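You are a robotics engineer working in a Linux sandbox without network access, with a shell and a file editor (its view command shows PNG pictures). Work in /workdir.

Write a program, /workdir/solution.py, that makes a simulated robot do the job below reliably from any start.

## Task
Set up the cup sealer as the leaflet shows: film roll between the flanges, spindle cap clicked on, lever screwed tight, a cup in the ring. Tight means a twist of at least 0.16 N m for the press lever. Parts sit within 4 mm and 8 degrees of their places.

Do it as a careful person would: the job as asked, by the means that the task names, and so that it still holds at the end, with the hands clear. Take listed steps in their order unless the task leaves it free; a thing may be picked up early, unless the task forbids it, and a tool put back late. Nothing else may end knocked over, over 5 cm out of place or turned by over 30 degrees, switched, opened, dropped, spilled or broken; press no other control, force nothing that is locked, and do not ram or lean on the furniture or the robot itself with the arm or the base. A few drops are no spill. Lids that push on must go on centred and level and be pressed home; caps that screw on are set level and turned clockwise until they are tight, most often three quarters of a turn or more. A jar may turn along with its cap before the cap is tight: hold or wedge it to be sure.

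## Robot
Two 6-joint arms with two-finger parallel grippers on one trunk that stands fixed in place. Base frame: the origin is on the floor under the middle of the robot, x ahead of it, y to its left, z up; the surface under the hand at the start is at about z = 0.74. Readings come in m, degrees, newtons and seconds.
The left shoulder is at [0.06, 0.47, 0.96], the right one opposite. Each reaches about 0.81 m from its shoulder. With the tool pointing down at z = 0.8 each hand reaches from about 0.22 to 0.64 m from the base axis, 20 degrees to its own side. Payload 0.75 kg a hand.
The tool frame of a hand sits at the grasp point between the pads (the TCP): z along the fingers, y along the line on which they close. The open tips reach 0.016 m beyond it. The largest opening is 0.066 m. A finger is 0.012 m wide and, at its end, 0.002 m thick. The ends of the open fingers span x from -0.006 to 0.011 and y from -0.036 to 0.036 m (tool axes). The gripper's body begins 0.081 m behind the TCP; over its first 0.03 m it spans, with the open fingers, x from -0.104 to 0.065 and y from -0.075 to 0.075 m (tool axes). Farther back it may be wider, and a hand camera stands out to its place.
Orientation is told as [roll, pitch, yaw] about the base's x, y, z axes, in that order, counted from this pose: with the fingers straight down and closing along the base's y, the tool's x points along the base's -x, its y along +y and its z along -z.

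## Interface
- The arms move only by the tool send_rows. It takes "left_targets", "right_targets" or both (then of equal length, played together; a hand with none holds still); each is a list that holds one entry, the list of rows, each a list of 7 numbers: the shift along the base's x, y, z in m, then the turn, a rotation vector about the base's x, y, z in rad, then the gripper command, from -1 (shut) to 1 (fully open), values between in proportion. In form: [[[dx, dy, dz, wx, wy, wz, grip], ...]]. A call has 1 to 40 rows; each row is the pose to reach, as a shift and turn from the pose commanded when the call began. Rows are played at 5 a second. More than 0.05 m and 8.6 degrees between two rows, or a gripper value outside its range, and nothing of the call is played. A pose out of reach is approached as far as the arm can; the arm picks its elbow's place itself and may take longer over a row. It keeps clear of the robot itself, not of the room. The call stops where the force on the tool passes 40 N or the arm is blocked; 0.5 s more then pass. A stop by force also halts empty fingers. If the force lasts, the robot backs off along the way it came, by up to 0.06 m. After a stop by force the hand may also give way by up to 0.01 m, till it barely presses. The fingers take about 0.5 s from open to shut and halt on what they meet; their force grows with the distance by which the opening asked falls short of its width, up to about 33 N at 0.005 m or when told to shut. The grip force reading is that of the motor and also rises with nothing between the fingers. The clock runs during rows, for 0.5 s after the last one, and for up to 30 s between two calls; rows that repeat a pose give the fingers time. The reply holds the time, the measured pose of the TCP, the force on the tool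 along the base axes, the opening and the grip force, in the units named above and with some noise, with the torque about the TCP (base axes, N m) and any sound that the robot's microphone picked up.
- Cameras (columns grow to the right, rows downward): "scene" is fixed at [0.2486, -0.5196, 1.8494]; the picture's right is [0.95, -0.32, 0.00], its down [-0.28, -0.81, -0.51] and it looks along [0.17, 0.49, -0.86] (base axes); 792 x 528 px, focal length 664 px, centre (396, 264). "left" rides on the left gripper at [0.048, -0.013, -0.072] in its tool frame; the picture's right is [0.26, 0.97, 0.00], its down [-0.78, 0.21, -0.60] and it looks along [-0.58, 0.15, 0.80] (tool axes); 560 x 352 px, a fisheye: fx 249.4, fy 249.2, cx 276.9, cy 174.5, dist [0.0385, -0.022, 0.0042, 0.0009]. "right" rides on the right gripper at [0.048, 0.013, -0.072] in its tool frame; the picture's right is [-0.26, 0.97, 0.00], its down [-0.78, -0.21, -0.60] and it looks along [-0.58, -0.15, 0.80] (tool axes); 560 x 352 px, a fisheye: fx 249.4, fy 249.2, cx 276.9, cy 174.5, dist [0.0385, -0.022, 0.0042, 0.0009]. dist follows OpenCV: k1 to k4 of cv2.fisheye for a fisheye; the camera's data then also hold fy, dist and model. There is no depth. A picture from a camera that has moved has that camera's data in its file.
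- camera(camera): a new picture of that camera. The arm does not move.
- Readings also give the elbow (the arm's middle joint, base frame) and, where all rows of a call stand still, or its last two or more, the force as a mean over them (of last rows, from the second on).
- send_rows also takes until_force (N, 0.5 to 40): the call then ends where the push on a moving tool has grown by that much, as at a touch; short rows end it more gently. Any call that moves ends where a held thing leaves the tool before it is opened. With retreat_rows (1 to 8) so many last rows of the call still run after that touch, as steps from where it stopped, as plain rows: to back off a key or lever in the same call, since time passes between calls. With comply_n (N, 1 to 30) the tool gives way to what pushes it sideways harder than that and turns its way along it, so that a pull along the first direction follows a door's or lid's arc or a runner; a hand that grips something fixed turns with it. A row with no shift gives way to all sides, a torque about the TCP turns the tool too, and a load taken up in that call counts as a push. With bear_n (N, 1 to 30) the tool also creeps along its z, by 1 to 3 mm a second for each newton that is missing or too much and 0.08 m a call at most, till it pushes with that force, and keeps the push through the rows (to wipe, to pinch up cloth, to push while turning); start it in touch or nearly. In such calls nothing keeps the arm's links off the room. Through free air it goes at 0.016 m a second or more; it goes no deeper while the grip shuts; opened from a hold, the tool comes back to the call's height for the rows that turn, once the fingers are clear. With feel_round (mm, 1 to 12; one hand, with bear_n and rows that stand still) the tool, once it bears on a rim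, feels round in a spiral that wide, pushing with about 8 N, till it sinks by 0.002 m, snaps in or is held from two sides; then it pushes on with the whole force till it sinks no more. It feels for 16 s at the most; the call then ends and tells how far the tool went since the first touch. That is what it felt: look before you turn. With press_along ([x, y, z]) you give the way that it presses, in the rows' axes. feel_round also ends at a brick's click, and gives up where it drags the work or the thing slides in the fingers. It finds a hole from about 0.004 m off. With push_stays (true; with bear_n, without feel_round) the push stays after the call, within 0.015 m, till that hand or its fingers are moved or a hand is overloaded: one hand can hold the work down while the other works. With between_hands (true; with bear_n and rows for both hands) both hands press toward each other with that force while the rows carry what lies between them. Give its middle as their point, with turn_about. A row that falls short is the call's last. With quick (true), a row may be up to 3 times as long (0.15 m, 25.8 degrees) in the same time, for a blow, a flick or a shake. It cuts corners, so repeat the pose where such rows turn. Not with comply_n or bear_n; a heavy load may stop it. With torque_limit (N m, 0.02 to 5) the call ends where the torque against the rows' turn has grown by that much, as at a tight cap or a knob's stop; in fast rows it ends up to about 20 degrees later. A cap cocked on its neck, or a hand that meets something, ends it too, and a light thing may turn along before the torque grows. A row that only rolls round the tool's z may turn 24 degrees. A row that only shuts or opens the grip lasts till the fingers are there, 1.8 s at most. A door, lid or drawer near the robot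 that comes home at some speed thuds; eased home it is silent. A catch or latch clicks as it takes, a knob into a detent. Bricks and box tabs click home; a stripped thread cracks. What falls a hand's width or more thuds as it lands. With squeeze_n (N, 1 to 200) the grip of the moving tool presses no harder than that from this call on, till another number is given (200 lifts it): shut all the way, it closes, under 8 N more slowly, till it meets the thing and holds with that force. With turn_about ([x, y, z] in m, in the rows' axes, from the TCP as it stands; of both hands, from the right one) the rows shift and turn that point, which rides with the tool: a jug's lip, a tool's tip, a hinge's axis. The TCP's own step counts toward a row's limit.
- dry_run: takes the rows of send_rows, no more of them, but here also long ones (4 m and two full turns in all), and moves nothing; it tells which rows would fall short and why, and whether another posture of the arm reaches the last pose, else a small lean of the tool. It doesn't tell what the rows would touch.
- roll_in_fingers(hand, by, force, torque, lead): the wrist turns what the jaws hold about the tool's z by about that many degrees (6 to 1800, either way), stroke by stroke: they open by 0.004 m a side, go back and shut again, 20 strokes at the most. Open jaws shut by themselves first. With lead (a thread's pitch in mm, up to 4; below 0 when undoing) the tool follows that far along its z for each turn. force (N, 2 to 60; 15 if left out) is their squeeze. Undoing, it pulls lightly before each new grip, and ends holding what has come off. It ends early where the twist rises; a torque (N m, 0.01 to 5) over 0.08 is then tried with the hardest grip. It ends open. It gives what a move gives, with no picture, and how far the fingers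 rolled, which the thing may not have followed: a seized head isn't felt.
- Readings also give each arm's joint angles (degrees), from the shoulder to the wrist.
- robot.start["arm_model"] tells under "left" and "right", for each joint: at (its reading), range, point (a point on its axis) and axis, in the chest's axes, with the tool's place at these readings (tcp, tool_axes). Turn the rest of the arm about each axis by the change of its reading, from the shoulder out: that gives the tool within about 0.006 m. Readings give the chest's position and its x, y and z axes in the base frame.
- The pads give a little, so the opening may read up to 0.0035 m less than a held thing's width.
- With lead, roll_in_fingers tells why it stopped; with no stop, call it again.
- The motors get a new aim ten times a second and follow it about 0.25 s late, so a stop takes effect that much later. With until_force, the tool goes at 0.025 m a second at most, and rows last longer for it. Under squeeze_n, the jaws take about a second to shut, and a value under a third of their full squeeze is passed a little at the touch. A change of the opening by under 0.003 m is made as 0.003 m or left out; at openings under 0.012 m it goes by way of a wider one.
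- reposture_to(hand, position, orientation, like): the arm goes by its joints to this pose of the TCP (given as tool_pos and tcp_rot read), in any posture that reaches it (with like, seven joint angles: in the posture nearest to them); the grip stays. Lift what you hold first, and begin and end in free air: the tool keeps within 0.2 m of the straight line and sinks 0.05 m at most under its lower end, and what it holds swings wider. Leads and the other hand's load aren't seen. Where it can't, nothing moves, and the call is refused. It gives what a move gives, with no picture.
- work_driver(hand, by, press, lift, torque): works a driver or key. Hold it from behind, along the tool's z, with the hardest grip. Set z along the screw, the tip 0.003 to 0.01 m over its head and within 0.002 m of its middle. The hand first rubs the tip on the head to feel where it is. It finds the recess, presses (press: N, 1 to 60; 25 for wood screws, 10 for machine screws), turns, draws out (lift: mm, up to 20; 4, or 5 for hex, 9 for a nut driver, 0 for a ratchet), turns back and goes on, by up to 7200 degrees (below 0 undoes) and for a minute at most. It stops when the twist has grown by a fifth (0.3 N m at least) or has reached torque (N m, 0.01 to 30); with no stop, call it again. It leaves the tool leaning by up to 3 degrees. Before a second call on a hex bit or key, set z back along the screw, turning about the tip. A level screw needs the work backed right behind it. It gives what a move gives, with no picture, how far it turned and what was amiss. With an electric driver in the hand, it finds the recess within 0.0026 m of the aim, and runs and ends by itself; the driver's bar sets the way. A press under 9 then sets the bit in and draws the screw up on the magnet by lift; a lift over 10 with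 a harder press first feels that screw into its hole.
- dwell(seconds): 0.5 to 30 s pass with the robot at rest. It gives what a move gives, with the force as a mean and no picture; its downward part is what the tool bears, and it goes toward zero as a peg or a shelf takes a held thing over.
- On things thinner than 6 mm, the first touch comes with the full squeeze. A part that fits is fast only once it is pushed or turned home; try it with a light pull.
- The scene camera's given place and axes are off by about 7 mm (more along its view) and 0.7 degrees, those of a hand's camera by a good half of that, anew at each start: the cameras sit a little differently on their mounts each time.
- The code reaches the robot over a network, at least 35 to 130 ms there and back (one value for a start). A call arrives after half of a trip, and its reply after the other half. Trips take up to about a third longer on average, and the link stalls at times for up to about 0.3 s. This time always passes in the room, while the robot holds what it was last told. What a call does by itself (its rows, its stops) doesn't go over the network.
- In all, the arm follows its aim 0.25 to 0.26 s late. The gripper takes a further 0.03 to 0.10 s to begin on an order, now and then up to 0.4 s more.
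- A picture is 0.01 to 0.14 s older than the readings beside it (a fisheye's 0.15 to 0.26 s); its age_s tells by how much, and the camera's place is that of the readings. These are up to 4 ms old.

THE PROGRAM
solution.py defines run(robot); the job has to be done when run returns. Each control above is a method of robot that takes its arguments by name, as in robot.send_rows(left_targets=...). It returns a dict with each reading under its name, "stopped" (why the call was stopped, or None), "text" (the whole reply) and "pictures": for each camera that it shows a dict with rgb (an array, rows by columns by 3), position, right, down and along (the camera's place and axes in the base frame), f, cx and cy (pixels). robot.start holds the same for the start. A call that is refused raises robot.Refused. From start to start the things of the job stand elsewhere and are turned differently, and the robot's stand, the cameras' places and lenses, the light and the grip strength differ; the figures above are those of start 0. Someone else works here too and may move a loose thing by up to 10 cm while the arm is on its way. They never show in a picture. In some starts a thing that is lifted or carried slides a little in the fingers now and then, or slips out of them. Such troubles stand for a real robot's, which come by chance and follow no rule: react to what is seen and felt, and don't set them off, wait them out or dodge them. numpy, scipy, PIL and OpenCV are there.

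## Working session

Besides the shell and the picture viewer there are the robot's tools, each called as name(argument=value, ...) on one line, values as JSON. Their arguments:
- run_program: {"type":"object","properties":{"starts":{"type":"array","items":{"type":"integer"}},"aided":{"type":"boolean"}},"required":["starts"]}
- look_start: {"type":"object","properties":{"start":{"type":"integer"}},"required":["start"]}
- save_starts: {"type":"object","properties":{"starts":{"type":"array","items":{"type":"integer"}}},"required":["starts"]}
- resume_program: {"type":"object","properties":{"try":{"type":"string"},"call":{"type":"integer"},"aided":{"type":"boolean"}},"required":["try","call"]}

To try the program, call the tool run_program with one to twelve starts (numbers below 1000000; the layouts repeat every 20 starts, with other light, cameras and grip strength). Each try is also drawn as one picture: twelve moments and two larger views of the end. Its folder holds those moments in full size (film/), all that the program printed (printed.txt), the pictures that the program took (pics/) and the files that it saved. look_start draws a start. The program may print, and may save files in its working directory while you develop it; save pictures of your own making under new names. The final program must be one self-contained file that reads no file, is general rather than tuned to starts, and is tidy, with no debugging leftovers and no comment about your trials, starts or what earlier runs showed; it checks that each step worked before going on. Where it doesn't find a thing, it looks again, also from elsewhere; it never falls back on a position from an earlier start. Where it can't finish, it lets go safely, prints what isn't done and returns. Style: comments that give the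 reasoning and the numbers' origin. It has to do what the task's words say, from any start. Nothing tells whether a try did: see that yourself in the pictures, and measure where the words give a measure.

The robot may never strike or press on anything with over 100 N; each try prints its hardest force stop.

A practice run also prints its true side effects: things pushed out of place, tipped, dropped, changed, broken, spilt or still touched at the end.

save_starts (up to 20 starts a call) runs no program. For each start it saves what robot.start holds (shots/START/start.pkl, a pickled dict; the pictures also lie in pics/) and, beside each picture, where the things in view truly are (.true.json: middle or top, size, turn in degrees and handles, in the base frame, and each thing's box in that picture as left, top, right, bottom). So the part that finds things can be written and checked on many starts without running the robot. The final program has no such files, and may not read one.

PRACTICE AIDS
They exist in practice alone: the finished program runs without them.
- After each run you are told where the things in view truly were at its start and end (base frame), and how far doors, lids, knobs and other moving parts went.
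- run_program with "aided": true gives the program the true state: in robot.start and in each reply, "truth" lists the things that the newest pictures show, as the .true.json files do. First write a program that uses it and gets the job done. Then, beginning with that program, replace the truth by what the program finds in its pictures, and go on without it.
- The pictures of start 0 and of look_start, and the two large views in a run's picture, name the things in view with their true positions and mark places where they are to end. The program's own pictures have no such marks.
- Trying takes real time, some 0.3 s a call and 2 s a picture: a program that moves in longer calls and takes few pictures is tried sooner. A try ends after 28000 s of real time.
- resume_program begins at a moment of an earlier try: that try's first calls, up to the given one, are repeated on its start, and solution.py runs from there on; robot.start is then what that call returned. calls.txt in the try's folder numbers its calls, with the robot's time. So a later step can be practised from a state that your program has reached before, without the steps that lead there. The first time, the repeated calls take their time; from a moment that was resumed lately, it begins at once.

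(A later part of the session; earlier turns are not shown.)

```bash
cd /workdir && cat src/h_hand.py src/m_bench.py
```

```text
# ---------------------------------------------------------------- moving a hand

OPEN = 0.066
STIFFNESS = np.array([135, 50, 230, 40, 60, 20])  # N m per rad: the motors' torque against how far they lag
PARK = {side: inverse(side, pose(DOWN, (0.28, SHOULDER[side][1], 1.15))) for side in SENSE}


class Stopped(Trouble):
    """The robot ended a move by itself."""


class Friction:
    """How far each joint's command must lead for the joint to move: a sag, plus a dead band in the way it goes.

    Per joint, a Kalman filter learns (sag, sag per N m of gravity, dead band) from where each move ends."""

    def __init__(self):
        self.x = np.array([[0, 0, 0, 0, 0, 0], [0, -0.13, -0.1, -0.25, -0.13, -0.04],
                           [0.16, 0.9, 0.42, 0.15, 0.28, 0.2]]).T * DEG
        doubt = np.array([[0.1, 0.3, 0.2, 0.15, 0.15, 0.15], [0.001, 0.04, 0.05, 0.2, 0.2, 0.2],
                          [0.05, 0.15, 0.1, 0.06, 0.08, 0.08]]).T * DEG
        self.P = doubt[:, :, None] ** 2 * np.eye(3)

    def lead(self, moment, way):
        return self.x[:, 0] + self.x[:, 1] * moment + self.x[:, 2] * way

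    def doubt(self, angles):
        self.P[:, 0, 0] += np.square(angles)

    def learn(self, moment, way, lead):
        miss = lead - self.lead(moment, way)
        for j in np.flatnonzero(np.abs(way) > 0.99):
            h = np.array([1, moment[j], way[j]])
            # Friction differs by about 0.1 degrees from move to move; a miss far beyond that is more likely a touch.
            total = h @ self.P[j] @ h + (0.1 * DEG) ** 2
            total *= max(1.0, abs(miss[j]) / (3 * math.sqrt(total)))
            gain = self.P[j] @ h / total
            self.x[j] += gain * miss[j]
            self.P[j] -= np.outer(gain, gain) * total


class Hand:
    """One arm. Poses are the true ones of the fingers; postures are true joint angles unless named as read."""

    def __init__(self, robot, side, room, calibration):
        self.robot, self.side, self.room, self.calibration = robot, side, room, calibration
        self.friction = Friction()
        self.mount, self.wood = MOUNT[side], None
        self.grip = OPEN  # the opening asked for
        self.held, self.width = None, 0.0  # the part in the fingers, and its width there
        self.command = None  # the pose last commanded, to which rows are relative
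        self.adrift = False  # a stop leaves that pose known only roughly
        self.other, self.sounds = None, []
        self.note(robot.start)

    # -- readings

    def call(self, control, **arguments):
        try:
            reply = getattr(self.robot, control)(**arguments)
        except self.robot.Refused as refusal:
            raise Trouble("the robot refused a move: %s" % refusal) from None
        self.other.note(reply)
        self.note(reply)
        self.sounds += [str(reply["heard"])] if reply.get("heard") else []

    def note(self, reply):
        side = self.side
        self.reply = reply
        self.opening = reply[side + "_opening"]
        self.force = np.array(reply[side + "_ft_force"], float)
        turn = Rotation.from_euler("xyz", reply[side + "_tcp_rot"], degrees=True).as_matrix() @ DOWN
        self.read = np.radians(reply[side + "_joint angles"])[[0, 1, 3, 4, 5, 6]]
        self._sharpen(pose(turn, reply[side + "_tool_pos"]), 0.05 * DEG, 0.035 * DEG)
        self.announce()

    def announce(self):
        """Tell the room where this arm and its load are."""
        tool, (shoulder, _, elbow, wrist, _, _), _ = chain(self.side, self.q)
        own = {self.side + " hand": (hand_shape(self.opening), tool),
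               self.side + " forearm": (LIMB, frame(wrist - elbow, EY, elbow)),
               self.side + " upper arm": (LIMB, frame(elbow - shoulder, EY, shoulder))}
        if self.held is not None:
            self.held.pose = self.tool @ self.held.in_hand
            own[self.held.name] = (self.held.shape, self.held.pose)
        self.room.things.update(own)
        self.room.own[self.side] = tuple(own)

    def _sharpen(self, T, turn_doubt, joint_doubt):
        """Joint angles come rounded to 0.1 degrees, or 1 mm at the hand; a read pose gives them more finely."""
        F = forward(self.side, self.read)
        weights = 1 / np.array([turn_doubt] * 3 + [0.1 * MM] * 3)
        J = jacobian(self.side, self.read, F[:3, 3]) * weights[:, None]
        miss = np.r_[rot_vector(T[:3, :3] @ F[:3, :3].T), T[:3, 3] - F[:3, 3]] * weights
        self.read = self.read + np.linalg.solve(J.T @ J + np.eye(6) / joint_doubt ** 2, J.T @ miss)

    @property
    def q(self):
        return self.read + self.calibration.errors(self.side, self.read)

    @property
    def tool(self):
        return self.calibration.tool(self.side, self.read)

    def parked(self):
        return effort(self.q - PARK[self.side]) < 0.08

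    def holds(self):
        """Whether the fingers stand at the held part's width; the pads give by up to 3.5 mm."""
        return self.held is not None and max(self.width - 0.0045, 0.2 * self.width) < self.opening < self.width + 0.004

    def posture(self, T):
        return inverse(self.side, T @ inv(self.calibration.hand(self.side)))

    def balls(self):
        if self.held is None:
            return hand_balls(self.side, max(self.opening, self.grip))
        own = self.held.shape.balls
        return np.r_[hand_balls(self.side, self.opening), np.c_[apply(self.held.in_hand, own[:, :3]), own[:, 3]]]

    def look(self):
        view = View(self.robot.camera(camera=self.side)["pictures"][self.side])
        self._sharpen(view.given @ inv(MOUNT[self.side]), 0.02 * DEG, 0.1 * DEG)
        return self.study(view)

    def study(self, view):
        """Tell a picture what is in its way, and find its true pose from the sealer in it."""
        view.usable &= ~finger_mask(view, self.mount, self.opening)
        view.blockers = {name: thing for name, thing in self.room.things.items() if not name.startswith(self.side)}
        view.wood, view.read = self.wood, {hand.side: hand.read for hand in (self, self.other)}
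        self.calibration.learn(self.side, self.read, self.mount, view)
        view.blockers["sealer"] = self.room.things["sealer"] = (SEALER, self.calibration.sealer())
        return view

    # -- motion

    def reposture(self, q):
        """Go by the robot's own joint move, which also makes the commanded pose known."""
        T = forward(self.side, q)
        angles = Rotation.from_matrix(T[:3, :3] @ DOWN).as_euler("xyz", degrees=True)
        self.call("reposture_to", hand=self.side, position=T[:3, 3].tolist(), orientation=angles.tolist(),
                  like=np.insert(np.degrees(q), 2, 0).tolist())
        self.command, self.adrift = T, False

    def send(self, commands):
        """Play commanded postures as rows, with more rows put in where a step is near the limit of 0.05 m or 8.6 degrees."""
        poses, last = [], self.command
        for T in forward_many(self.side, np.array(commands))[0]:
            distance, angle = apart(last, T)
            count = int(max(distance / 0.047, angle / (8 * DEG))) + 1
            poses += [between(last, T, (k + 1) / count) for k in range(count)]
            last = T
        for first in range(0, len(poses), 40):
            batch = poses[first:first + 40]
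            rows = [[*(T[:3, 3] - self.command[:3, 3]).tolist(), *rot_vector(T[:3, :3] @ self.command[:3, :3].T).tolist(),
                     min(1.0, self.grip / OPEN * 2 - 1)] for T in batch]
            self.call("send_rows", **{self.side + "_targets": [rows]})
            self.command = batch[-1]
            if self.reply["stopped"]:
                # The robot now holds the arm where it is, so its command lies above it by the sag.
                self.command, self.adrift = forward(self.side, self.aim(self.read)), True
                self.friction.doubt(0.3 * DEG)
                raise Stopped("the %s arm was stopped: %s" % (self.side, self.reply["stopped"]))

    def strain(self, q, push=(0, 0, 0)):
        """How far the joints give under the held part's weight and under a push with the tool."""
        tool = forward(self.side, q)
        torque = jacobian(self.side, q, tool[:3, 3])[3:].T @ push
        if self.held is not None:
            torque += jacobian(self.side, q, apply(tool @ self.held.in_hand, self.held.centre))[5] * self.held.weight
        return torque / STIFFNESS

    def aim(self, q, way=0.0, push=(0, 0, 0)):
        """The command that takes the joints, going this way, to a read posture."""
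        return q + self.friction.lead(moments(self.side, q), way) + self.strain(q, push)

    def follow(self, path, push=None, ease=True):
        """Follow postures, one a row, leading each joint by its friction; with ease the lead is then taken back.

        A push, even one of zero, says that the hand may touch something; it builds up over the first rows."""
        path = np.array(path) - [self.calibration.errors(self.side, q) for q in path]
        # Under 0.01 degrees a row, a joint's creep inside its dead band keeps up with less than the full lead.
        ways = np.clip(np.diff(np.r_[[self.read if push is None else path[0]], path], axis=0) / (0.01 * DEG), -1, 1)
        force = np.zeros(3) if push is None else np.array(push, float)
        commands = [self.aim(q, way, force * min(1.0, (k + 1) / 4)) for k, (q, way) in enumerate(zip(path, ways))]
        self.friction.doubt(0.02 * DEG + 0.15 * DEG * min(1.0, effort(path[-1] - self.read) / 0.3))
        self.send(commands + ([self.aim(path[-1], ways[-1], force)] * 2 + [self.aim(path[-1], 0, force)]) * ease)
        if push is None:
            self.friction.learn(moments(self.side, path[-1]), ways[-1], commands[-1] - self.strain(path[-1]) - self.read)

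    def travel(self, goal, haste=1.0, narrow=True):
        """Go to a posture by a path that keeps clear of everything known; the narrower the path, the slower."""
        for margin, speed in ((0.025, 0.16), (0.02, 0.13), (0.014, 0.08), (0.008, 0.04))[:4 if narrow else 1]:
            corners = self.room.route(self.side, self.q, goal, self.balls(), margin)
            if corners is not None:
                break
        else:
            raise NoPath("no free path for the %s arm" % self.side)
        try:
            self.follow([a + (b - a) * share for a, b in zip(corners, corners[1:])
                         for share in eased(max(effort(b - a), 0.35 * np.abs(b - a).max()) / (speed * haste))])
        except Stopped:
            # Stretched out, the arm stops for its own friction; anywhere else it has met something or lost its load.
            if self.read[2] > WELL_BENT + 10 * DEG or haste < 0.3 or (self.held is not None and not self.holds()):
                raise
            self.travel(goal, haste / 2)
        if self.adrift:
            self.reposture(self.aim(self.read))
            self.friction.doubt(0.3 * DEG)

    def trace(self, poses, push=None, ease=True):
        path = self.posture(np.array(poses))
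        if slack(path).min() < -6 * DEG:
            raise Trouble("a straight move of the %s hand leaves its reach" % self.side)
        self.follow(path, push, ease)

    def line(self, T, speed=0.06, start=None, push=None):
        """Go to a pose in a straight line, from where the hand is or from start."""
        start = self.tool if start is None else start
        distance, angle = apart(start, T)
        shares = eased(max(distance, 0.15 * angle) / speed)
        self.trace([between(start, T, share) for share in (shares if push is None else np.r_[0, shares])], push)

    def wiggle(self, T, point, way, radius, force):
        """Press a point of the tool frame along a way while it circles about where pose T has it and rocks about the way."""
        side = frame(way, np.roll(way, 1))[:3, :3]
        angles = np.arange(33) * 2 * math.pi / 10
        sizes = radius * np.minimum(1, np.minimum(angles, angles[::-1]) / 3)
        self.trace([shift(size * side @ (math.cos(a), math.sin(a), 0)) @ turned(T, way * 4 * size * math.sin(0.62 * a), apply(T, point))
                    for a, size in zip(angles, sizes)], force * way)

    def settle(self, T, point=(0, 0, 0), tolerance=1.0 * MM, along=None, tries=6):
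        """Bring a point of the tool frame to where pose T has it, by the readings; errors along a given axis count little.

        A joint lands about 0.1 degrees off its aim, so the last millimetre is left to as few joints as will do."""
        goal = apply(T, point)
        weights = np.eye(6) * ([0.03] * 3 + [1] * 3)  # a degree weighs like half a millimetre
        if along is not None:
            weights[3:, 3:] -= 0.8 * np.outer(along, along)
        for attempt in range(tries + 1):
            tool, q = self.tool, self.q
            miss = weights @ np.r_[rot_vector(T[:3, :3] @ tool[:3, :3].T), goal - apply(tool, point)]
            if norm(miss) < tolerance or attempt == tries:
                break
            J = weights @ jacobian(self.side, q, apply(tool, point))
            options = []
            for use in grid(*[(False, True)] * 6)[1:]:
                step = np.zeros(6)
                step[use] = np.linalg.solve(J[:, use].T @ J[:, use] + 1e-5 * np.eye(use.sum()), J[:, use].T @ miss)
                options.append((norm(miss - J @ step) ** 2 + np.square(J[:, use] * 0.09 * DEG).sum(), step))
            step = min(options, key=lambda option: option[0])[1]
            self.follow([q + step * share for share in eased(effort(step) / 0.03)])
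        return norm(miss)

    def set_grip(self, opening, rows=3):
        """Move the fingers only, with the arm's command in the middle of its dead bands, so that it pushes nowhere."""
        self.grip = opening
        self.send([self.aim(self.read)] * rows)

    def swing(self, T, centre, angles, push=None, ease=True):
        """Turn pose T about an upright line, clockwise from the first of two angles to the second."""
        first, last = angles
        shares = np.r_[0, eased(abs(last - first) / (40 * DEG))]
        self.trace([turned(T, -EZ * (first + (last - first) * share), centre) for share in shares], push, ease)

    def torque(self, centre):
        """What the motors give, joints' friction and all, to turn the hand clockwise about an upright line."""
        poses = np.array([turned(self.tool, -EZ * a, centre) for a in (-0.01, 0.01)])
        rates = np.diff(self.posture(poses), axis=0)[0] / 0.02
        wrench = np.r_[self.reply[self.side + "_wrist_torque"], self.force]
        return -wrench @ jacobian(self.side, self.read, forward(self.side, self.read)[:3, 3]) @ rates


def eased(seconds):
    """The shares of a move, one for each row of 0.2 s, starting and ending gently."""
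    count = max(1, math.ceil(seconds / 0.2))
    speeds = np.minimum(np.minimum(np.arange(count + min(count - 1, 2)), np.arange(count + min(count - 1, 2))[::-1]) + 1, 3)
    return np.cumsum(speeds) / speeds.sum()


def viewpoints(hand, target, ways, distances, costs=0.0):
    """Postures from which the hand's camera looks at a point, which then shows just beyond the open fingertips.

    The best come first: by the cost given for each way, by how near they look from and by how far the arm must go."""
    rolls = twists(np.outer(np.arange(0, 360, 15) * DEG, (0, 0, 1, 0, 0, 0)))
    centring = pose(rot(swing(unit((0, -0.15, 1)), EZ))) @ inv(hand.mount)
    eyes = np.array([[frame(way, np.array([0.3, 1, 0.1]), target - unit(way) * d) for d in distances] for way in ways])
    Q = hand.posture(eyes[:, :, None] @ rolls @ centring)
    costs = (np.reshape(costs, (-1, 1, 1)) + 2 * np.array(distances)[:, None] + 0.5 * effort(Q - hand.q) + 0.1 * np.abs(Q[..., 3])
             + 3 * np.maximum(WELL_BENT - Q[..., 2], 0))
    reached = slack(Q) > 3 * DEG
    Q = Q[reached][np.argsort(costs[reached])[:600]]
    return Q[hand.room.gaps(hand.side, Q, hand_balls(hand.side, OPEN)) > 0.03] if len(Q) else Q


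# ---------------------------------------------------------------- looking

class Bench:
    """The two hands and what they know of the table."""

    def __init__(self, robot):
        self.robot, self.room = robot, Room()
        scene = View(robot.start["pictures"]["scene"])
        place, share = find_sealer(scene)
        self.calibration = Calibration(*place)
        self.room.things.update(sealer=(SEALER, self.calibration.sealer()), leaflet=(LEAFLET, find_leaflet(scene)))
        self.hands = [Hand(robot, side, self.room, self.calibration) for side in ("right", "left")]
        for hand, other in (self.hands, self.hands[::-1]):
            hand.other = other
            view = View(robot.start["pictures"][hand.side])
            hand.mount = fit_mount(hand.side, view, hand.opening)[0]
            hand.study(view)
        for hand in self.hands:
            hand.reposture(PARK[hand.side])
        self.parts, self.block = make_parts(), make_block()

    def use(self, hand):
        """One arm works at a time; the other waits over its own side of the table."""
        other = hand.other
        if other.held is None and not other.parked():
            other.travel(PARK[other.side])
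        return hand

    def peek(self, hand, postures):
        """A picture from the first of these postures that can be reached, as a list of one view or none."""
        hand.grip = OPEN
        for narrow in (False, True):
            for q in postures[:1] if narrow else postures[:40:8]:
                try:
                    hand.travel(q, narrow=narrow)
                except NoPath:
                    continue
                return [hand.look()]
        return []

    def tour(self, hand):
        """Pictures of the sealer in unlike postures, for the calibration."""
        side, views, used = -SENSE[self.use(hand).side], [], [hand.q]
        for target, way in (((-0.03, 0, 0.18), (0.5, -0.6 * side, -0.6)), ((0.03, 0.06 * side, 0.2), (0.1, -0.7 * side, -0.7)),
                            ((-0.08, 0, 0.15), (0.4, -0.8 * side, -0.5))):
            Q = viewpoints(hand, apply(self.calibration.sealer(), target), [way], (0.3, 0.36))
            views += self.peek(hand, sorted(Q, key=lambda q: -min(norm(q - u) for u in used)) if views else Q)
            used.append(hand.q)
        return views

    def sweep(self, hand, scatter=0.0):
        """Pictures of the hand's side of the table."""
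        places = np.array([(0.34, 0.2), (0.52, 0.22), (0.68, 0.22), (0.66, 0.42), (0.5, 0.42), (0.34, 0.4)])
        places = places * (1, -SENSE[self.use(hand).side]) + (0, self.calibration.sealer()[1, 3])
        return sum((self.overlook(hand, place) for place in self.room.lots.normal(places, scatter)), [])

    def overlook(self, hand, place):
        target, ways = np.array([*place, TABLE + 0.01]), np.array([(0, 0, -1), (0.25, 0, -1), (0.5, 0, -1)])
        hidden = [self.room.hidden(target - 0.34 * way, target[None], self.room.own[hand.side])[0] for way in ways]
        return self.peek(hand, viewpoints(hand, target, ways, (0.34, 0.38), 0.1 * np.arange(3) + hidden))

    def survey(self):
        """Find every part. Until they are known, the hands stay above the tallest of them."""
        self.room.floor = TABLE + 0.21
        seen = {hand: self.tour(hand) + self.sweep(hand) for hand in self.hands}
        self.room.floor = TABLE
        for hand, views in seen.items():
            for view in views:
                view.pose = self.calibration.tool(hand.side, view.read[hand.side]) @ hand.mount
                view.doubt = np.diag(Calibration.LEFT_OVER)
        self.room.things["leaflet"] = (LEAFLET, refit_leaflet(seen[self.hands[0]], self.room.things["leaflet"][1]))
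        for hand, views in seen.items():
            for view in views:
                view.blockers.update({name: self.room.things[name] for name in ("sealer", "leaflet")})
            hand.wood = wood_tone(views)
            for view in views:
                view.wood = hand.wood
        finder = Finder(sum(seen.values(), []))
        for part in self.parts + [self.block]:
            self.find(finder, part)
        inner, _, outer = self.parts[:3]
        # The flanges come lying the way they go on, hubs apart.
        if inner.pose is not None and outer.pose is not None and inner.pose[1, 2] < outer.pose[1, 2]:
            first = inner.pose
            self.record(inner, outer.pose, True)
            self.record(outer, first, True)

    def find(self, finder, part):
        fit = finder.find(part, [p for p in self.parts + [self.block] if p is not part and p.name in self.room.things], 12)
        if fit is None:
            return False
        # The two ends of the roll and of the cap look alike. They come with the roll's mark and the cap's closed end
        # to the right, and a part that has been shifted is taken to point much as it did.
        before = EY if part.pose is None else part.pose[:3, 2]
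        flip = part.ends_alike and fit.pose[:3, 2] @ before < 0
        self.record(part, turned(fit.pose, math.pi * flip * fit.pose[:3, 0], apply(fit.pose, part.centre)), True)
        for view in finder.views:
            view.blockers[part.name] = (part.shape, part.pose)
        return True

    def search(self, part):
        """Look for a part on the table: first round about its last place, then everywhere."""
        self.room.things.pop(part.name, None)
        if part.pose is not None:
            middle = part.middle[:2]
            hand = self.use(self.nearest(part))
            views = sum((self.overlook(hand, middle + step) for step in grid((-0.07, 0.07), (-0.07, 0.07))[[0, 1, 3, 2]]), [])
            if views and self.find(Finder(views, middle - 0.22, middle + 0.22), part):
                return
        if not self.find(Finder(self.sweep(self.hands[0], 0.03) + self.sweep(self.hands[1], 0.03)), part):
            raise Trouble("the %s can't be found" % part.name)

    def nearest(self, part):
        return self.hands[int(part.middle[1] > self.calibration.sealer()[1, 3])]

    def record(self, part, T, on_table=False):
        part.pose = T
        self.room.things[part.name] = (part.shape, T)
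        if on_table and part.its_rest() is not None:
            self.room.things[part.name + " rest"] = part.its_rest()

    def side_view(self, hand, part, unlike=(), target=None):
        """A close picture that shows much of a part, along a way well apart from the given ones."""
        target = part.middle if target is None else target
        ways = np.array([(math.cos(a) * math.cos(b), math.sin(a) * math.cos(b), -math.sin(b))
                         for b, count in ((88 * DEG, 1), (62 * DEG, 8), (40 * DEG, 14), (20 * DEG, 18))
                         for a in np.arange(count) * 2 * math.pi / count])
        own = [name for name in self.room.things if name.startswith(hand.side)]
        costs = []
        for way in ways:
            points = apply(part.pose, part.shape.edges(apply(inv(part.pose), target - 0.25 * way))[0][::4])
            hidden = self.room.hidden(target - 0.25 * way, points, (*own, part.name)).mean()
            alike = max([0] + [1 - math.sqrt(max(0, 1 - (way @ other) ** 2)) / 0.75 for other in unlike])
            costs.append(1.5 * hidden + 1.2 * alike)
        return self.peek(hand, viewpoints(hand, target, ways, (0.18, 0.23, 0.29, 0.36), costs))

    def close_fit(self, hand, part, views):
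        """Fit a resting part in views of which the last is the hand's present one. Also gives the pose for that hand's use."""
        fit = part.fit(views, part.pose, 3 * MM, 2.5 * DEG, 2 * MM, 2 * DEG)
        if not fit.believable or fit.supports[-1] < 0.25 * fit.sizes[-1] - 5:
            raise Trouble("the %s is not where it was" % part.name)
        self.record(part, fit.pose)
        return hand.tool @ hand.mount @ inv(views[-1].pose) @ fit.seen[-1]
```

```bash
cd /workdir && cat src/k_kit.py src/l_plan.py src/dbg.py src/try1.py lg.sh off.py
```

```text
# ---------------------------------------------------------------- how each part is held and where it belongs

STAND_OFF, LIFT, RUN_UP = 0.06, 0.06, 0.025  # back from a grip, up from the table, and before a seat's mouth


class Grips:
    """Tool poses in a part's frame that all meet the same width. Each option is (the point between the pads that
    lies `reach` short of the fingertips, the way the fingers point, the line on which they close, reach, cost)."""

    def __init__(self, width, opening, options):
        self.width, self.opening = width * MM, opening * MM
        self.poses = np.array([frame(along, side * np.array(across, float), np.array(point) * MM) @ shift((0, 0, reach * MM - TIP))
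                               for point, along, across, reach, _ in options for side in (-1, 1)])
        self.costs = np.repeat([option[-1] for option in options], 2)


def leaning(way, toward, degrees):
    return math.cos(degrees * DEG) * np.array(way) + math.sin(degrees * DEG) * np.array(toward)


def across_axis(width, opening, heights, leans, reaches):
    """Grips across a round part's axis. heights and reaches map to their costs; a lean is toward the part's z."""
    return Grips(width, opening, [((0, 0, z), leaning(-EX, EZ, lean), EY, reach, heights[z] + reaches[reach] + 0.001 * abs(lean))
                                  for z in heights for lean in leans for reach in reaches])


class Seat:
    """A part's place in the sealer's frame and the way it goes in. Distances count back from the place: at `mouth`
    the part meets what takes it, and from `safe` on it stays there when let go. `nose` is the point of the part
    that goes in first. The run-up is reached from `aside`. `others` are (place, worth) that will do as well.
    A screw is safe only after a clockwise `turn`. A `railed` place lies between two rails."""

    def __init__(self, place, way, mouth, safe=0.0, nose=(0, 0, 0), aside=(0, 0, 0), others=(), turn=0, railed=False):
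        self.place, self.way, self.mouth, self.safe, self.turn = place, np.array(way, float), mouth * MM, safe * MM, turn
        self.nose, self.aside, self.railed = np.array(nose) * MM, np.array(aside) * MM, railed
        self.places, self.worths = zip((place, 2.0), *others)

    def short_by(self, distance, variant=0):
        return shift(-self.way * distance) @ self.places[variant]

    def approach(self, variant):
        """The places through which the part goes until it is safe."""
        run = [self.short_by(d, variant) for d in np.linspace(self.mouth + RUN_UP, self.safe, 4)]
        turns = [run[-1] @ pose(rot_z(-a * DEG)) for a in range(20, self.turn + 1, 20)]
        return np.array([shift(self.aside) @ run[0]] * bool(self.aside.any()) + run + turns)


def on_spindle(y, nose, outward=False, safe=None, slant=0):
    """A seat on the spindle for a part whose origin comes to y and whose leading face lies `nose` beyond that."""
    place = frame(-EY if outward else EY, EZ, np.array([SPINDLE_X, y, SPINDLE_Z]) * MM)
    mouth = y + nose - SPINDLE_TIP
    others = [(turned(place, EZ * slant * DEG, apply(place, EZ * nose * MM)), 0.8)] if slant else []
    return Seat(place, EY, mouth, 0 if safe is None else mouth - safe, (0, 0, nose), others=others)


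def in_forks(fork, height, either_way, aside):
    place = frame(EY, EZ, np.array([fork[0], 0, fork[1] + height]) * MM)
    return Seat(place, -EZ, 15, aside=aside, others=[(place @ pose(rot_y(math.pi)), 2.0)] * either_way)


def upright(x, z):
    return shift(np.array([x, 0, z]) * MM)


def make_parts():
    """The parts in the leaflet's order. The first way of lying is the one on its rest, the others are those after a fall."""
    def flange(name, seat):
        part = Part(name, FLANGE, {"orange": np.r_[round_about(34, 2, 16), round_about(15, 13, 6)]},
                    [lying(47.7, -2), standing(), standing(20, True)], rest=(44, 120, 26))
        return part.goes(seat, 0.4, Grips(4, 26, [((r, 0, 2), leaning(-EX, EY, lean), EZ, 10, 0.015 * (r - 31))
                                                  for r in (31, 34, 37, 40) for lean in range(-75, 76, 15)]),
                         across_axis(37, 54, {14: 0}, range(-70, -19, 10), {5: 0.1, 8: 0}))

    def rod(width):
        return across_axis(width, width + 14, {0: 0, -25: 0.1, 25: 0.1, -58: 0.35, 58: 0.35}, range(-45, 46, 15),
                           {3: 0.4, 5: 0.2, 9: 0})

    roll = Part("film roll", ROLL, {"film": np.r_[on_axis(-58, 58) + (0, 16, 0), on_axis(-58, 58) - (0, 16, 0)],
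                                    "teal": on_axis(-15, 25, 4)}, [lying(36), lying(28.5)], rest=(100, 56, 12))
    cap = Part("cap", CAP, {"black": np.r_[round_about(10, 6, 6), round_about(10, 20, 6)]}, [lying(28), lying(19)], rest=(40, 44, 12))
    roller = Part("roller", ROLLER, {"grey": on_axis(-85, 85, 16)}, [lying(26), lying(8)], rest=(90, 34, 20), glints=True)
    winder = Part("winder", WINDER, {"blue": np.r_[on_axis(-72, 72, 12), round_about(8, -100, 6)]}, [lying(26), lying(11, -2.3)],
                  rest=(90, 34, 20))
    pan = Part("pan", PAN, {"grey": np.r_[grid((-38, -13, 13, 38), (-42, -14, 14, 42), [5]), grid([-51], (-16, 0, 16), [31])]},
               [standing()], is_round=False)
    ring = Part("ring", RING, {"grey": round_about(50.5, 20, 24)}, [standing()])
    cup = Part("cup", CUP, {"grey": np.r_[round_about(46, 104, 16), on_axis(5, 95, 5), round_about(25, 50, 8)]}, [standing()])
    lever = Part("lever", LEVER, {"red": on_axis(135, 192, 6), "grey": on_axis(52, 120, 6)}, [lying(7, 3), standing(4)], glints=True)
    cap.buttons, cap.spread = np.zeros((1, 3)), 0.0
    pan.buttons, pan.spread = grid([-52.5], (-19, 0, 19), [23.5]) * MM, OPEN
    # The pan is set down between the rails as far in as the tray lets the hand go; at 160 mm it barely stands on the base.
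    # It is kept just above the base, as it would tip over the base's edge if its tab were pressed down.
    pan.entry = Seat(upright(-130, 14), -EZ, 8, aside=(-20, 0, 12), railed=True,
                     others=[(upright(-140, 14), 1.5), (upright(-150, 14), 0.9), (upright(-159, 14), 0.5)])
    # The lever's stud of 15 mm drops 6 mm into the boss before its thread begins.
    lever.entry = Seat(upright(BOSS_X, BOSS_TOP - 7.5), -EZ, 6, turn=40)
    roll.ends_alike = cap.ends_alike = True
    cap.fastening, lever.fastening = "click", "thread"
    return [
        flange("inner flange", on_spindle(SPINDLE_ROOT - 20, 20, safe=23, slant=6)),
        roll.goes(on_spindle(SPINDLE_ROOT - 85, 65, safe=90), 1.5,
                  across_axis(57.5, 66, {0: 0, -15: 0.1, 15: 0.1, -30: 0.25, 30: 0.25}, range(-50, 51, 10), {14: 0})),
        flange("outer flange", on_spindle(SPINDLE_ROOT - 150, 0, True, safe=24)),
        cap.goes(on_spindle(SPINDLE_ROOT - 196.4, 26.4), 0.2, across_axis(37, 56, {12: 0}, range(10, 71, 10), {7: 0.1, 11: 0})),
        roller.goes(in_forks(LOW_FORK, 5.7, True, (-30, 0, 10)), 1.0, rod(15)),
        winder.goes(in_forks(TOP_FORK, 4.6, False, (0, 0, 0)), 0.5, rod(16)),
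        pan.goes(Seat(upright(RAIL_BACK - 48.5, 13.3), EX, 95, 55), 0.7,
                 Grips(49, 66, [((-51, 0, 26), leaning(-EZ, EX, lean), EY, 6, 0) for lean in range(-40, 61, 5)]),
                 Grips(2.6, 22, [(point, leaning(-EZ, np.cross(EZ, across), lean), across, 6, 0.25) for lean in range(-45, 46, 15)
                                 for point, across in (((-51, 0, 26), EX), ((45, 0, 12), EX), ((0, -48, 12), EY), ((0, 48, 12), EY))])),
        ring.goes(Seat(upright(HOLE_X, TRAY_TOP - 6.3), -EZ, 8), 0.6,
                  Grips(11, 30, [((50.5, 0, 17), leaning(-EZ, EY, lean), EX, 5, 0.003 * abs(lean)) for lean in range(-45, 46, 15)])),
        cup.goes(Seat(upright(HOLE_X, TRAY_TOP + 14.2 - 102), -EZ, 102, 12), 0.1,
                 Grips(4, 24, [((46, 0, 102), leaning(-EZ, EY, lean), EX, 7, 0.003 * abs(lean)) for lean in range(-45, 46, 15)])),
        lever.goes(Seat(upright(BOSS_X, BOSS_TOP - 16.5), -EZ, 15, 9), 1.2,
                   across_axis(29.4, 50, {142: 0, 158: 0.1, 174: 0.2}, range(-60, 1, 10), {7: 0.15, 11: 0}),
                   across_axis(13.2, 30, {85: 0, 108: 0}, range(-60, 1, 10), {5: 0.2, 8: 0.05}))]


def make_block():
    return Part("block", BLOCK, {"brown": grid((-27, -9, 9, 27), (-27, -9, 9, 27), [48])}, [standing()], is_round=False)


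# ---------------------------------------------------------------- choosing a grip

# What each joint should have to spare. A nearly straight elbow or wrist makes the hand's place unsteady.
SPARE = np.array([10, 10, 22, 10, 14, 10]) * DEG


def comfort(hand, runs, opening, ignore=()):
    """How well an arm manages runs of tool poses: 1 with enough to spare at every joint and 10 mm all round
    (4 mm for the fingers), below 0 not at all."""
    Q = hand.posture(runs)
    rating = np.minimum((np.minimum(Q - LOWEST, HIGHEST - Q) / SPARE).min((-1, -2)), 2.0)
    rating[np.abs(np.diff(Q, axis=-2)).max((-1, -2), initial=0) > 60 * DEG] = -1
    balls = hand_balls(hand.side, opening)
    balls[:FINGER_BALLS, 3] -= 6 * MM
    ignore = (*ignore, *(name for name in hand.room.things if name.startswith(tuple(SENSE))))  # the other arm will make way
    for k in range(Q.shape[-2]):
        good = rating > 0
        if good.any():
            rating[good] = np.minimum(rating[good], hand.room.gaps(hand.side, Q[good][:, k], balls, ignore) / 0.01)
    return rating


def merit(*comforts, cost=0.0):
    """Chiefly the least of some comforts, up to 1; far below 0 where one of them is nil."""
    least = functools.reduce(np.minimum, comforts)
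    return np.where(least > 0, np.minimum(least, 1) + 0.05 * sum(comforts) - cost, -9)


def best_index(ratings):
    return np.unravel_index(ratings.argmax(), ratings.shape)


def backed(tools):
    """Runs that lead to these tool poses along the fingers."""
    return tools[..., None, :, :] @ shifts(np.outer((0, 0.3, 0.6, 1), (0, 0, -STAND_OFF)))


def spun(part, poses):
    """The poses at every turn about a round part's axis, along a new first dimension."""
    angles = np.arange(0, 360, 10) * DEG if part.is_round else [0.0]
    return twists(np.outer(angles, (0, 0, 1, 0, 0, 0)))[:, None] @ poses


def rate_picking(hand, part, grips):
    tools = part.pose @ spun(part, grips.poses)
    lifted = shifts(np.outer((0.5, 1), EZ * LIFT)) @ tools[..., None, :, :]
    return np.minimum(comfort(hand, backed(tools), grips.opening), comfort(hand, lifted, grips.width, (part.name,)))


def rate_moving(hand, part, places, in_part, width):
    """For tool poses in the part's frame: the comfort of taking the part through some places and leaving it at the last."""
    runs = places @ in_part[..., None, :, :]
    return np.minimum(comfort(hand, runs, width, (part.name,)), comfort(hand, backed(runs[..., -1, :, :]), width + 0.008, (part.name,)))


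def rate_placing(hand, part, seat, in_part, width):
    """The comfort of putting the part safely in a seat, for each of the seat's variants along a new first dimension."""
    return np.array([np.minimum(rate_moving(hand, part, hand.calibration.sealer() @ seat.approach(variant), in_part, width), worth)
                     for variant, worth in enumerate(seat.worths)])


def choose_grip(hands, part, seat):
    """The merit, the hand, the family of grips and the tool pose in the part's frame that best serve both picking and placing."""
    options = [(-9, None, None, None)]
    for hand in hands:
        for grips in part.grips:
            picking = rate_picking(hand, part, grips)
            usable = np.flatnonzero(picking.max(0) > 0)
            if len(usable):
                in_part, picking = spun(part, grips.poses[usable]), picking[:, usable]
                placing = rate_placing(hand, part, seat, in_part, grips.width).max((0, 1))
                ratings = merit(picking.max(0), placing, cost=grips.costs[usable])
                k = ratings.argmax()
                options.append((ratings[k], hand, grips, in_part[picking[:, k].argmax(), k]))
    return max(options, key=lambda option: option[0])


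def choose_slide(hands, part, short):
    """For a part that is `short` of its seat: how near to it the best new grip brings it, the hand, the family
    of grips and the tool pose in the part's frame."""
    options = [(-9, None, None, None, None)]
    for hand in hands:
        for grips in part.grips:
            in_part = spun(part, grips.poses)
            costs = np.broadcast_to(grips.costs, in_part.shape[:2])
            taking = comfort(hand, backed(part.pose @ in_part), grips.opening)
            in_part, costs, taking = in_part[taking > 0], costs[taking > 0], taking[taking > 0]
            for end in np.arange(0, max(short - 0.012 * part.is_round, MM), 0.012) if len(taking) else []:
                places = np.array([hand.calibration.sealer() @ part.seat.short_by(d) for d in np.linspace(short, end, 4)])
                moving = rate_moving(hand, part, places @ spin_of(part, inv(places[0]) @ part.pose), in_part, grips.width)
                ratings = merit(taking, moving, cost=0.3 * costs + 0.3 * (end > 0) + 0.6 * end / short)
                options.append((ratings.max(), end, hand, grips, in_part[ratings.argmax()]))
    return max(options, key=lambda option: option[0])


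def choose_stroke(hands, part):
    """The longest clockwise stroke, up to 100 degrees, with which a hand can turn a standing part by its first family of
    grips: its angle, the hand and the tool pose in the part's frame at which it begins."""
    grips, options = part.grips[0], []
    for hand in hands:
        in_part = spun(part, grips.poses)[::-1]
        tools = part.pose @ in_part
        steps = comfort(hand, np.stack([tools, np.roll(tools, -1, axis=0)], axis=2), grips.opening, (part.name,))
        steps[effort(hand.posture(tools) - hand.posture(np.roll(tools, -1, axis=0))) > 0.15] = -1  # near a wrist flip
        least, elbows = comfort(hand, backed(tools), grips.opening), hand.posture(tools)[..., 2]
        for count in range(1, 11):
            least = np.minimum(least, np.roll(steps, 1 - count, axis=0))
            elbows = np.minimum(elbows, np.roll(elbows, -1, axis=0))
            # The strain of a tight handle adds to the friction's reading, so the elbow has to be better bent than elsewhere.
            ratings = merit(least, cost=0.2 * grips.costs - 0.35 * math.log(count) + 2 * np.maximum(WELL_BENT + 12 * DEG - elbows, 0))
            options.append((ratings.max(), count * 10 * DEG, hand, in_part[best_index(ratings)]))
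    rating, angle, hand, in_part = max(options, key=lambda option: option[0])
    if rating < -1:
        raise Trouble("neither hand can turn the %s" % part.name)
    return angle, hand, in_part


class Poke:
    """A push with a fingertip that brings a part, `short` of its seat, nearer to it. Under the tray the hand's lean
    has to change on the way, so the best start is bred from random ones and then followed as far as it goes."""

    STEP, GAP = 0.008, 0.005

    def __init__(self, hand, part, short):
        self.hand, self.part, self.lots = hand, part, np.random.default_rng(2)
        self.way = hand.calibration.sealer()[:3, :3] @ part.seat.way
        turns = twists(np.c_[Rotation.random(9000, random_state=2).as_rotvec(), np.zeros((9000, 3))])
        turns = turns[(turns[:, 2, 2] < 0.1) & (turns[:, :3, 2] @ self.way > 0)]
        buttons = apply(part.pose, part.buttons)[self.lots.integers(len(part.buttons), size=len(turns))]
        tips = np.outer(self.lots.choice((-0.5, 0.5), len(turns)), (0, part.spread, 0)) + (3.5 * MM, 0, TIP - 2 * MM)
        for scatter in np.array([8, 4, 2, 1.5]) * DEG:
            tools, costs = self._touching(turns, buttons, tips)
            runs = np.concatenate([self._along(tools, [min(short, self.STEP)]), backed(shift(-self.GAP * self.way) @ tools)], axis=1)
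            ratings = np.minimum(comfort(hand, runs, part.spread, (part.name,)), 1.2) - costs
            best = np.repeat(np.argsort(-ratings)[:40], 12)
            self.rating, self.path = ratings[best[0]], [tools[best[0]]]
            turn, button, tip = turns[best[0]], buttons[best[0]], tips[best[0]]
            turns, buttons, tips = self._scattered(turns[best], scatter), buttons[best], tips[best]
        self.end = short
        for gone in np.linspace(0, short, math.ceil(short / self.STEP) + 1)[1:]:
            turns = self._scattered(np.tile(turn, (120, 1, 1)), 3 * DEG)
            tools, costs = self._touching(turns, button[None], tip[None])
            tools = self._along(tools, [gone])
            ratings = np.minimum(comfort(hand, tools, part.spread, (part.name,)), 1.2) - costs - 0.01 * (np.arange(120) > 0)
            if ratings.max() < min(0.4, self.rating - 0.1):
                break
            turn, self.end, self.rating = turns[ratings.argmax()], short - gone, min(self.rating, ratings.max())
            self.path.append(tools[ratings.argmax(), 0])
        self.merit = self.rating - 0.3 * (self.end > 0) - self.end / short if self.rating > 0 and self.end < short else -9

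    def _scattered(self, turns, scatter):
        """The turns, all but the first a little changed."""
        changes = self.lots.normal(0, scatter, (len(turns), 6)) * (1, 1, 1, 0, 0, 0)
        changes[0] = 0
        return twists(changes) @ turns

    def _along(self, tools, distances):
        return shifts(np.outer(distances, self.way)) @ tools[:, None]

    def _touching(self, turns, buttons, tips):
        """The tool poses at which the fingers just touch the part, and their costs: a straight push is best,
        and it has to be the tip that touches."""
        tools, left = shifts(buttons - 0.02 * self.way) @ turns @ shifts(-tips), np.full(len(turns), 0.02)
        balls = hand_balls(self.hand.side, self.part.spread)[:FINGER_BALLS]
        for _ in range(3):
            local = inv(self.part.pose) @ tools
            centres = balls[:, :3] @ local[:, :3, :3].transpose(0, 2, 1) + local[:, None, :3, 3]
            gaps = (self.part.shape.distance(centres.reshape(-1, 3)).reshape(len(tools), -1) - balls[:, 3]).min(1)
            tools[:, :3, 3] += np.outer(gaps, self.way)
            left -= gaps
        return tools, 0.15 * (1 - turns[:, :3, 2] @ self.way) + 100 * np.maximum(left - 0.012, 0)


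def spin_of(part, T):
    """The turn about a round part's axis that comes nearest to T."""
    return pose(rot_z(math.atan2(T[1, 0] - T[0, 1], T[0, 0] + T[1, 1]) * part.is_round))



# ---- development hooks
import pickle, traceback, time, resource
WALL={}; T0=time.time()
def usage(): return 'wall %.0f cpu %.0f rss %.0f MB '%(time.time()-T0,time.process_time(),resource.getrusage(0).ru_maxrss/1024)+' '.join('%s %.0f'%kv for kv in WALL.items())
from PIL import Image, ImageDraw
np.set_printoptions(precision=1, suppress=True, linewidth=200)
class DBG: n=0; robot=None; t=0; bench=None; log=open('log.txt','w')
def say(*a): print('%6.1f'%DBG.t,*a,file=DBG.log,flush=True)
def dump(fit,label):
    ims=[]
    for o,sure in fit.found:
        v=o.view; im=cv2.resize(v.rgb,None,fx=1.5,fy=1.5,interpolation=cv2.INTER_CUBIC).copy()
        for p,s in zip(o.pixels,sure):
            q=(p+.5)*1.5-.5; cv2.circle(im,(int(q[0]*16),int(q[1]*16)),11,(0,255,0) if s>.5 else (255,0,255),-1,cv2.LINE_AA,4)
        f=getattr(v,'fit',None)
        if f is not None and f is not fit:
            for o2,sure2 in f.found:
                for p in o2.pixels:
                    q=(p+.5)*1.5-.5; cv2.circle(im,(int(q[0]*16),int(q[1]*16)),8,(0,200,255),-1,cv2.LINE_AA,4)
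        ims.append(im[::-1,::-1])
    if ims:
        DBG.n+=1; I=Image.fromarray(np.concatenate(ims,axis=1)); ImageDraw.Draw(I).text((3,3),'%d %s'%(DBG.n,label),fill=(255,255,0)); I.save('f%03d.jpg'%DBG.n,quality=88)
    return DBG.n
_track=track; DBG.on=False
def track(views,shape,*a,**k):
    f=_track(views,shape,*a,**k)
    if DBG.on and shape is not SEALER:
        import sys
        fr=sys._getframe(1); who=fr.f_code.co_name+'<'+fr.f_back.f_code.co_name
        if 'find' not in who: say('  fit f%03d'%dump(f,who),who,'share %.2f (%.2f) support %.0f z'%(f.share,f.supports[-1]/max(f.sizes[-1],1),f.support),f.x,'sealer',' '.join('-' if getattr(v,'fit',None) is None else '%.2f/%.0f'%(v.fit.share,v.fit.support) for v in views))
    return f
_note=Hand.note
def note(self,r):
    _note(self,r); DBG.t=r['time']
    extra=[l for l in r['text'].split('\n') if l and not l.startswith(('time','left','right','chest','stops so far'))]
    if extra and DBG.on and self.side=='left': say('  TEXT',' | '.join(extra)[:300])
Hand.note=note
def wrapm(cls,name,after):
    f=getattr(cls,name)
    def g(self,*a,**k):
        r=f(self,*a,**k)
        if DBG.on: after(self,r,*a,**k)
        return r
    setattr(cls,name,g)
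def err(h,T): return (h.tool[:3,3]-T[:3,3])*1000
wrapm(Hand,'line',lambda h,r,T,*a,**k: say('  line',h.side[0],'err',err(h,T),'F',h.force,'q',(h.q/DEG).round()))
wrapm(Hand,'settle',lambda h,r,T,*a,**k: say('  settle %.1f'%(r*1000),err(h,T)))
wrapm(Hand,'wiggle',lambda h,r,T,p,w,rad,F: say('  wiggle',rad,F,err(h,T),'F',h.force))
wrapm(Hand,'travel',lambda h,r,q,*a,**k: say('  travel',h.side[0],(q/DEG).round(),'err',(h.q-q)/DEG))
wrapm(Hand,'set_grip',lambda h,r,*a,**k: say('  grip %.1f force %.1f'%(h.opening*1000,h.reply[h.side+'_finger_force'])))
wrapm(Guide,'enter',lambda g,r: say(' enter',r,'depth %.1f'%((g.seat.mouth-g.short)*1000)))
wrapm(Guide,'slide',lambda g,r,end,*a: say(' slide to %.1f: short %.1f'%(end*1000,g.short*1000)))
_cg=choose_grip
def choose_grip(hands,part,seat):
    r=_cg(hands,part,seat)
    if r[1] and __import__('sys')._getframe(1).f_code.co_name=='pick': say('choose',part.name,'%.2f'%r[0],r[1].side,part.grips.index(r[2]),'p',r[3][:3,3]*1000,'z',r[3][:3,2])
    return r
_cs=choose_slide
def choose_slide(hands,part,short):
    r=_cs(hands,part,short)
    if r[2]: say('slide',part.name,'%.2f'%r[0],'to %.0f'%(r[1]*1000),r[2].side,part.grips.index(r[3]),'p',r[4][:3,3]*1000,'z',r[4][:3,2])
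    return r

class Counter:
    def __init__(s,r,n=0): s.r=r; s.n=n; s.start=r.start; s.Refused=r.Refused
    def __getattr__(s,k):
        f=getattr(s.r,k)
        def g(**a):
            s.n+=1; t=time.time(); r=f(**a); WALL[k]=WALL.get(k,0)+time.time()-t; return r
        return g
def snap(b,name):
    H={h.side:dict(mount=h.mount,wood=h.wood,command=h.command,grip=h.grip,width=h.width,held=h.held and h.held.name,fr=vars(h.friction),reply={k:v for k,v in h.reply.items() if k!='pictures'}) for h in b.hands}
    st=dict(n=b.robot.n,cal=vars(b.calibration),H=H,parts={p.name:(p.pose,p.in_hand) for p in b.parts+[b.block]},more={p.name:(p.origin,p.fastened) for p in b.parts},things={k:(vars(s),T) for k,(s,T) in b.room.things.items()})
    pickle.dump(st,open('%s.pkl'%name.replace(' ','_'),'wb')); say('SNAP',name,'call',b.robot.n,usage())
def restore(robot,path):
    import glob
    st=pickle.load(open(glob.glob('/workdir/runs/'+path+'.pkl')[0],'rb'))
    b=Job.__new__(Job); b.robot=Counter(robot,st['n']); b.robot.start=st['H']['left']['reply']; b.room=Room(); b.calibration=Calibration(0,0,0); vars(b.calibration).update(st['cal'])
    b.parts,b.block=make_parts(),make_block(); P={p.name:p for p in b.parts+[b.block]}
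    for k,(pose_,ih) in st['parts'].items(): P[k].pose,P[k].in_hand=pose_,ih
    for k,(o,f) in st.get('more',{}).items(): P[k].origin,P[k].fastened=o,f
    for k,(v,T) in st['things'].items():
        s=Shape.__new__(Shape); vars(s).update(v); b.room.things[k]=({'sealer':SEALER,'leaflet':LEAFLET,'furniture':FURNITURE}.get(k) or (P[k].shape if k in P else s),T)
    b.hands=[Hand(b.robot,side,b.room,b.calibration) for side in ('right','left')]
    for h,o in (b.hands,b.hands[::-1]):
        d=st['H'][h.side]; h.other=o; h.mount,h.wood,h.command,h.grip,h.width=d['mount'],d['wood'],d['command'],d['grip'],d['width']; h.held=P.get(d['held']); vars(h.friction).update(d['fr']); h.announce()
    DBG.on=True; b.P=P
    return b
def fresh(robot):
    b=Job(Counter(robot)); b.survey(); DBG.on=True; snap(b,'survey'); b.P={p.name:p for p in b.parts}; return b
wrapm(Poke,'__init__',lambda k,r,h,part,short: say('poke',part.name,h.side,'merit %.2f rating %.2f short %.0f end %.0f'%(k.merit,k.rating,short*1000,k.end*1000),k.path[0][:3,2],k.path[-1][:3,2]))

wrapm(Job,'measure',lambda b,r,h,p,*a: say('MEASURE',p.name,'short %.1f aside %.1f tilt %.1f'%tuple(np.array(b.miss(p))/(MM,MM,DEG))))
wrapm(Hand,'torque',lambda h,r,c: say('  torque %.2f'%r))
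wrapm(Guide,'catch_thread',lambda g,r: say(' thread caught',r,'short %.1f'%(g.short*1000)))
_cst=choose_stroke
def choose_stroke(hands,part):
    r=_cst(hands,part); say('stroke %.0f'%(r[0]/DEG),r[1].side,'p',r[2][:3,3]*1000,'z',r[2][:3,2]); return r
_print=print
def print(*a,**k):
    if "file" in k: _print(*a,**k)
    if 'file' not in k: say('PRINT',*a, '|', '<'.join(f.name for f in traceback.extract_tb(__import__('sys').exc_info()[2])[::-1]))
_install=Job.install
def install(b,p):
    DBG.on=True; snap(b,p.name); say('=====',p.name); _install(b,p)
Job.install=install
_init=Bench.__init__
Bench.__init__=lambda b,robot: _init(b,robot if isinstance(robot,Counter) else Counter(robot))
def rest_from(b,names):
    try:
        for n in names: b.install(b.P[n])
        snap(b,'end')
    except Trouble as t: print('FAILED',t)
    b.clear_away()

wrapm(Room,'route',lambda room,r,side,a,b,balls,m: m<0.024 and say('  ROUTE margin',m,r and len(r)))
wrapm(Guide,'tuck',lambda g,r,s: say(' tuck',err(g.hand,g.tool(s))))
def run(robot):
    b=restore(robot,'028_start10/cap'); part=b.P['cap']
    hand=b.pick(part,part.entry); g=b.put(hand,part.entry)
    def shot(tag):
        v=hand.look(); Image.fromarray(v.rgb[::-1,::-1]).save('x_%s.png'%tag)
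        say(tag,'call',b.robot.n,'short %.1f'%(g.short*1000),'err',err(hand,g.tool(0)),'F',hand.force,'open %.1f'%(hand.opening*1000),hand.sounds)
    shot('a')
    hand.line(g.tool(0),0.04,g.tool(g.short),g.way*3); shot('b')
    for k,f in enumerate(range(6,22,3)):
        hand.trace([g.tool(0)]*5,f*g.way); shot('c%d'%k)
        if hand.sounds: break
    snap(b,'pressed')
    hand.set_grip(0.0); shot('d')
    hand.set_grip(0.0385,4); shot('e')
    hand.set_grip(0.048,4); shot('f')
#!/bin/bash
# lg.sh 027_start5 [pattern]: key lines of a log
grep -E "${2:-=====|PRINT|MEASURE|choose|slide |enter|poke|stroke|thread|TEXT heard|SNAP end}" /workdir/runs/$1/log.txt | cut -c1-${3:-150}
# offline restore of a snapshot: b=off('017*/cap')
import os; os.environ['OMP_NUM_THREADS']=os.environ['OPENBLAS_NUM_THREADS']='1'
exec(open('/workdir/dev.py').read())
os.makedirs('/workdir/tmp/o',exist_ok=True); os.chdir('/workdir/tmp/o'); exec(open('/workdir/src/dbg.py').read()); os.chdir('/workdir')
class Fake: start=None; Refused=Exception
def off(path): return restore(Fake,path)
print=_print
```

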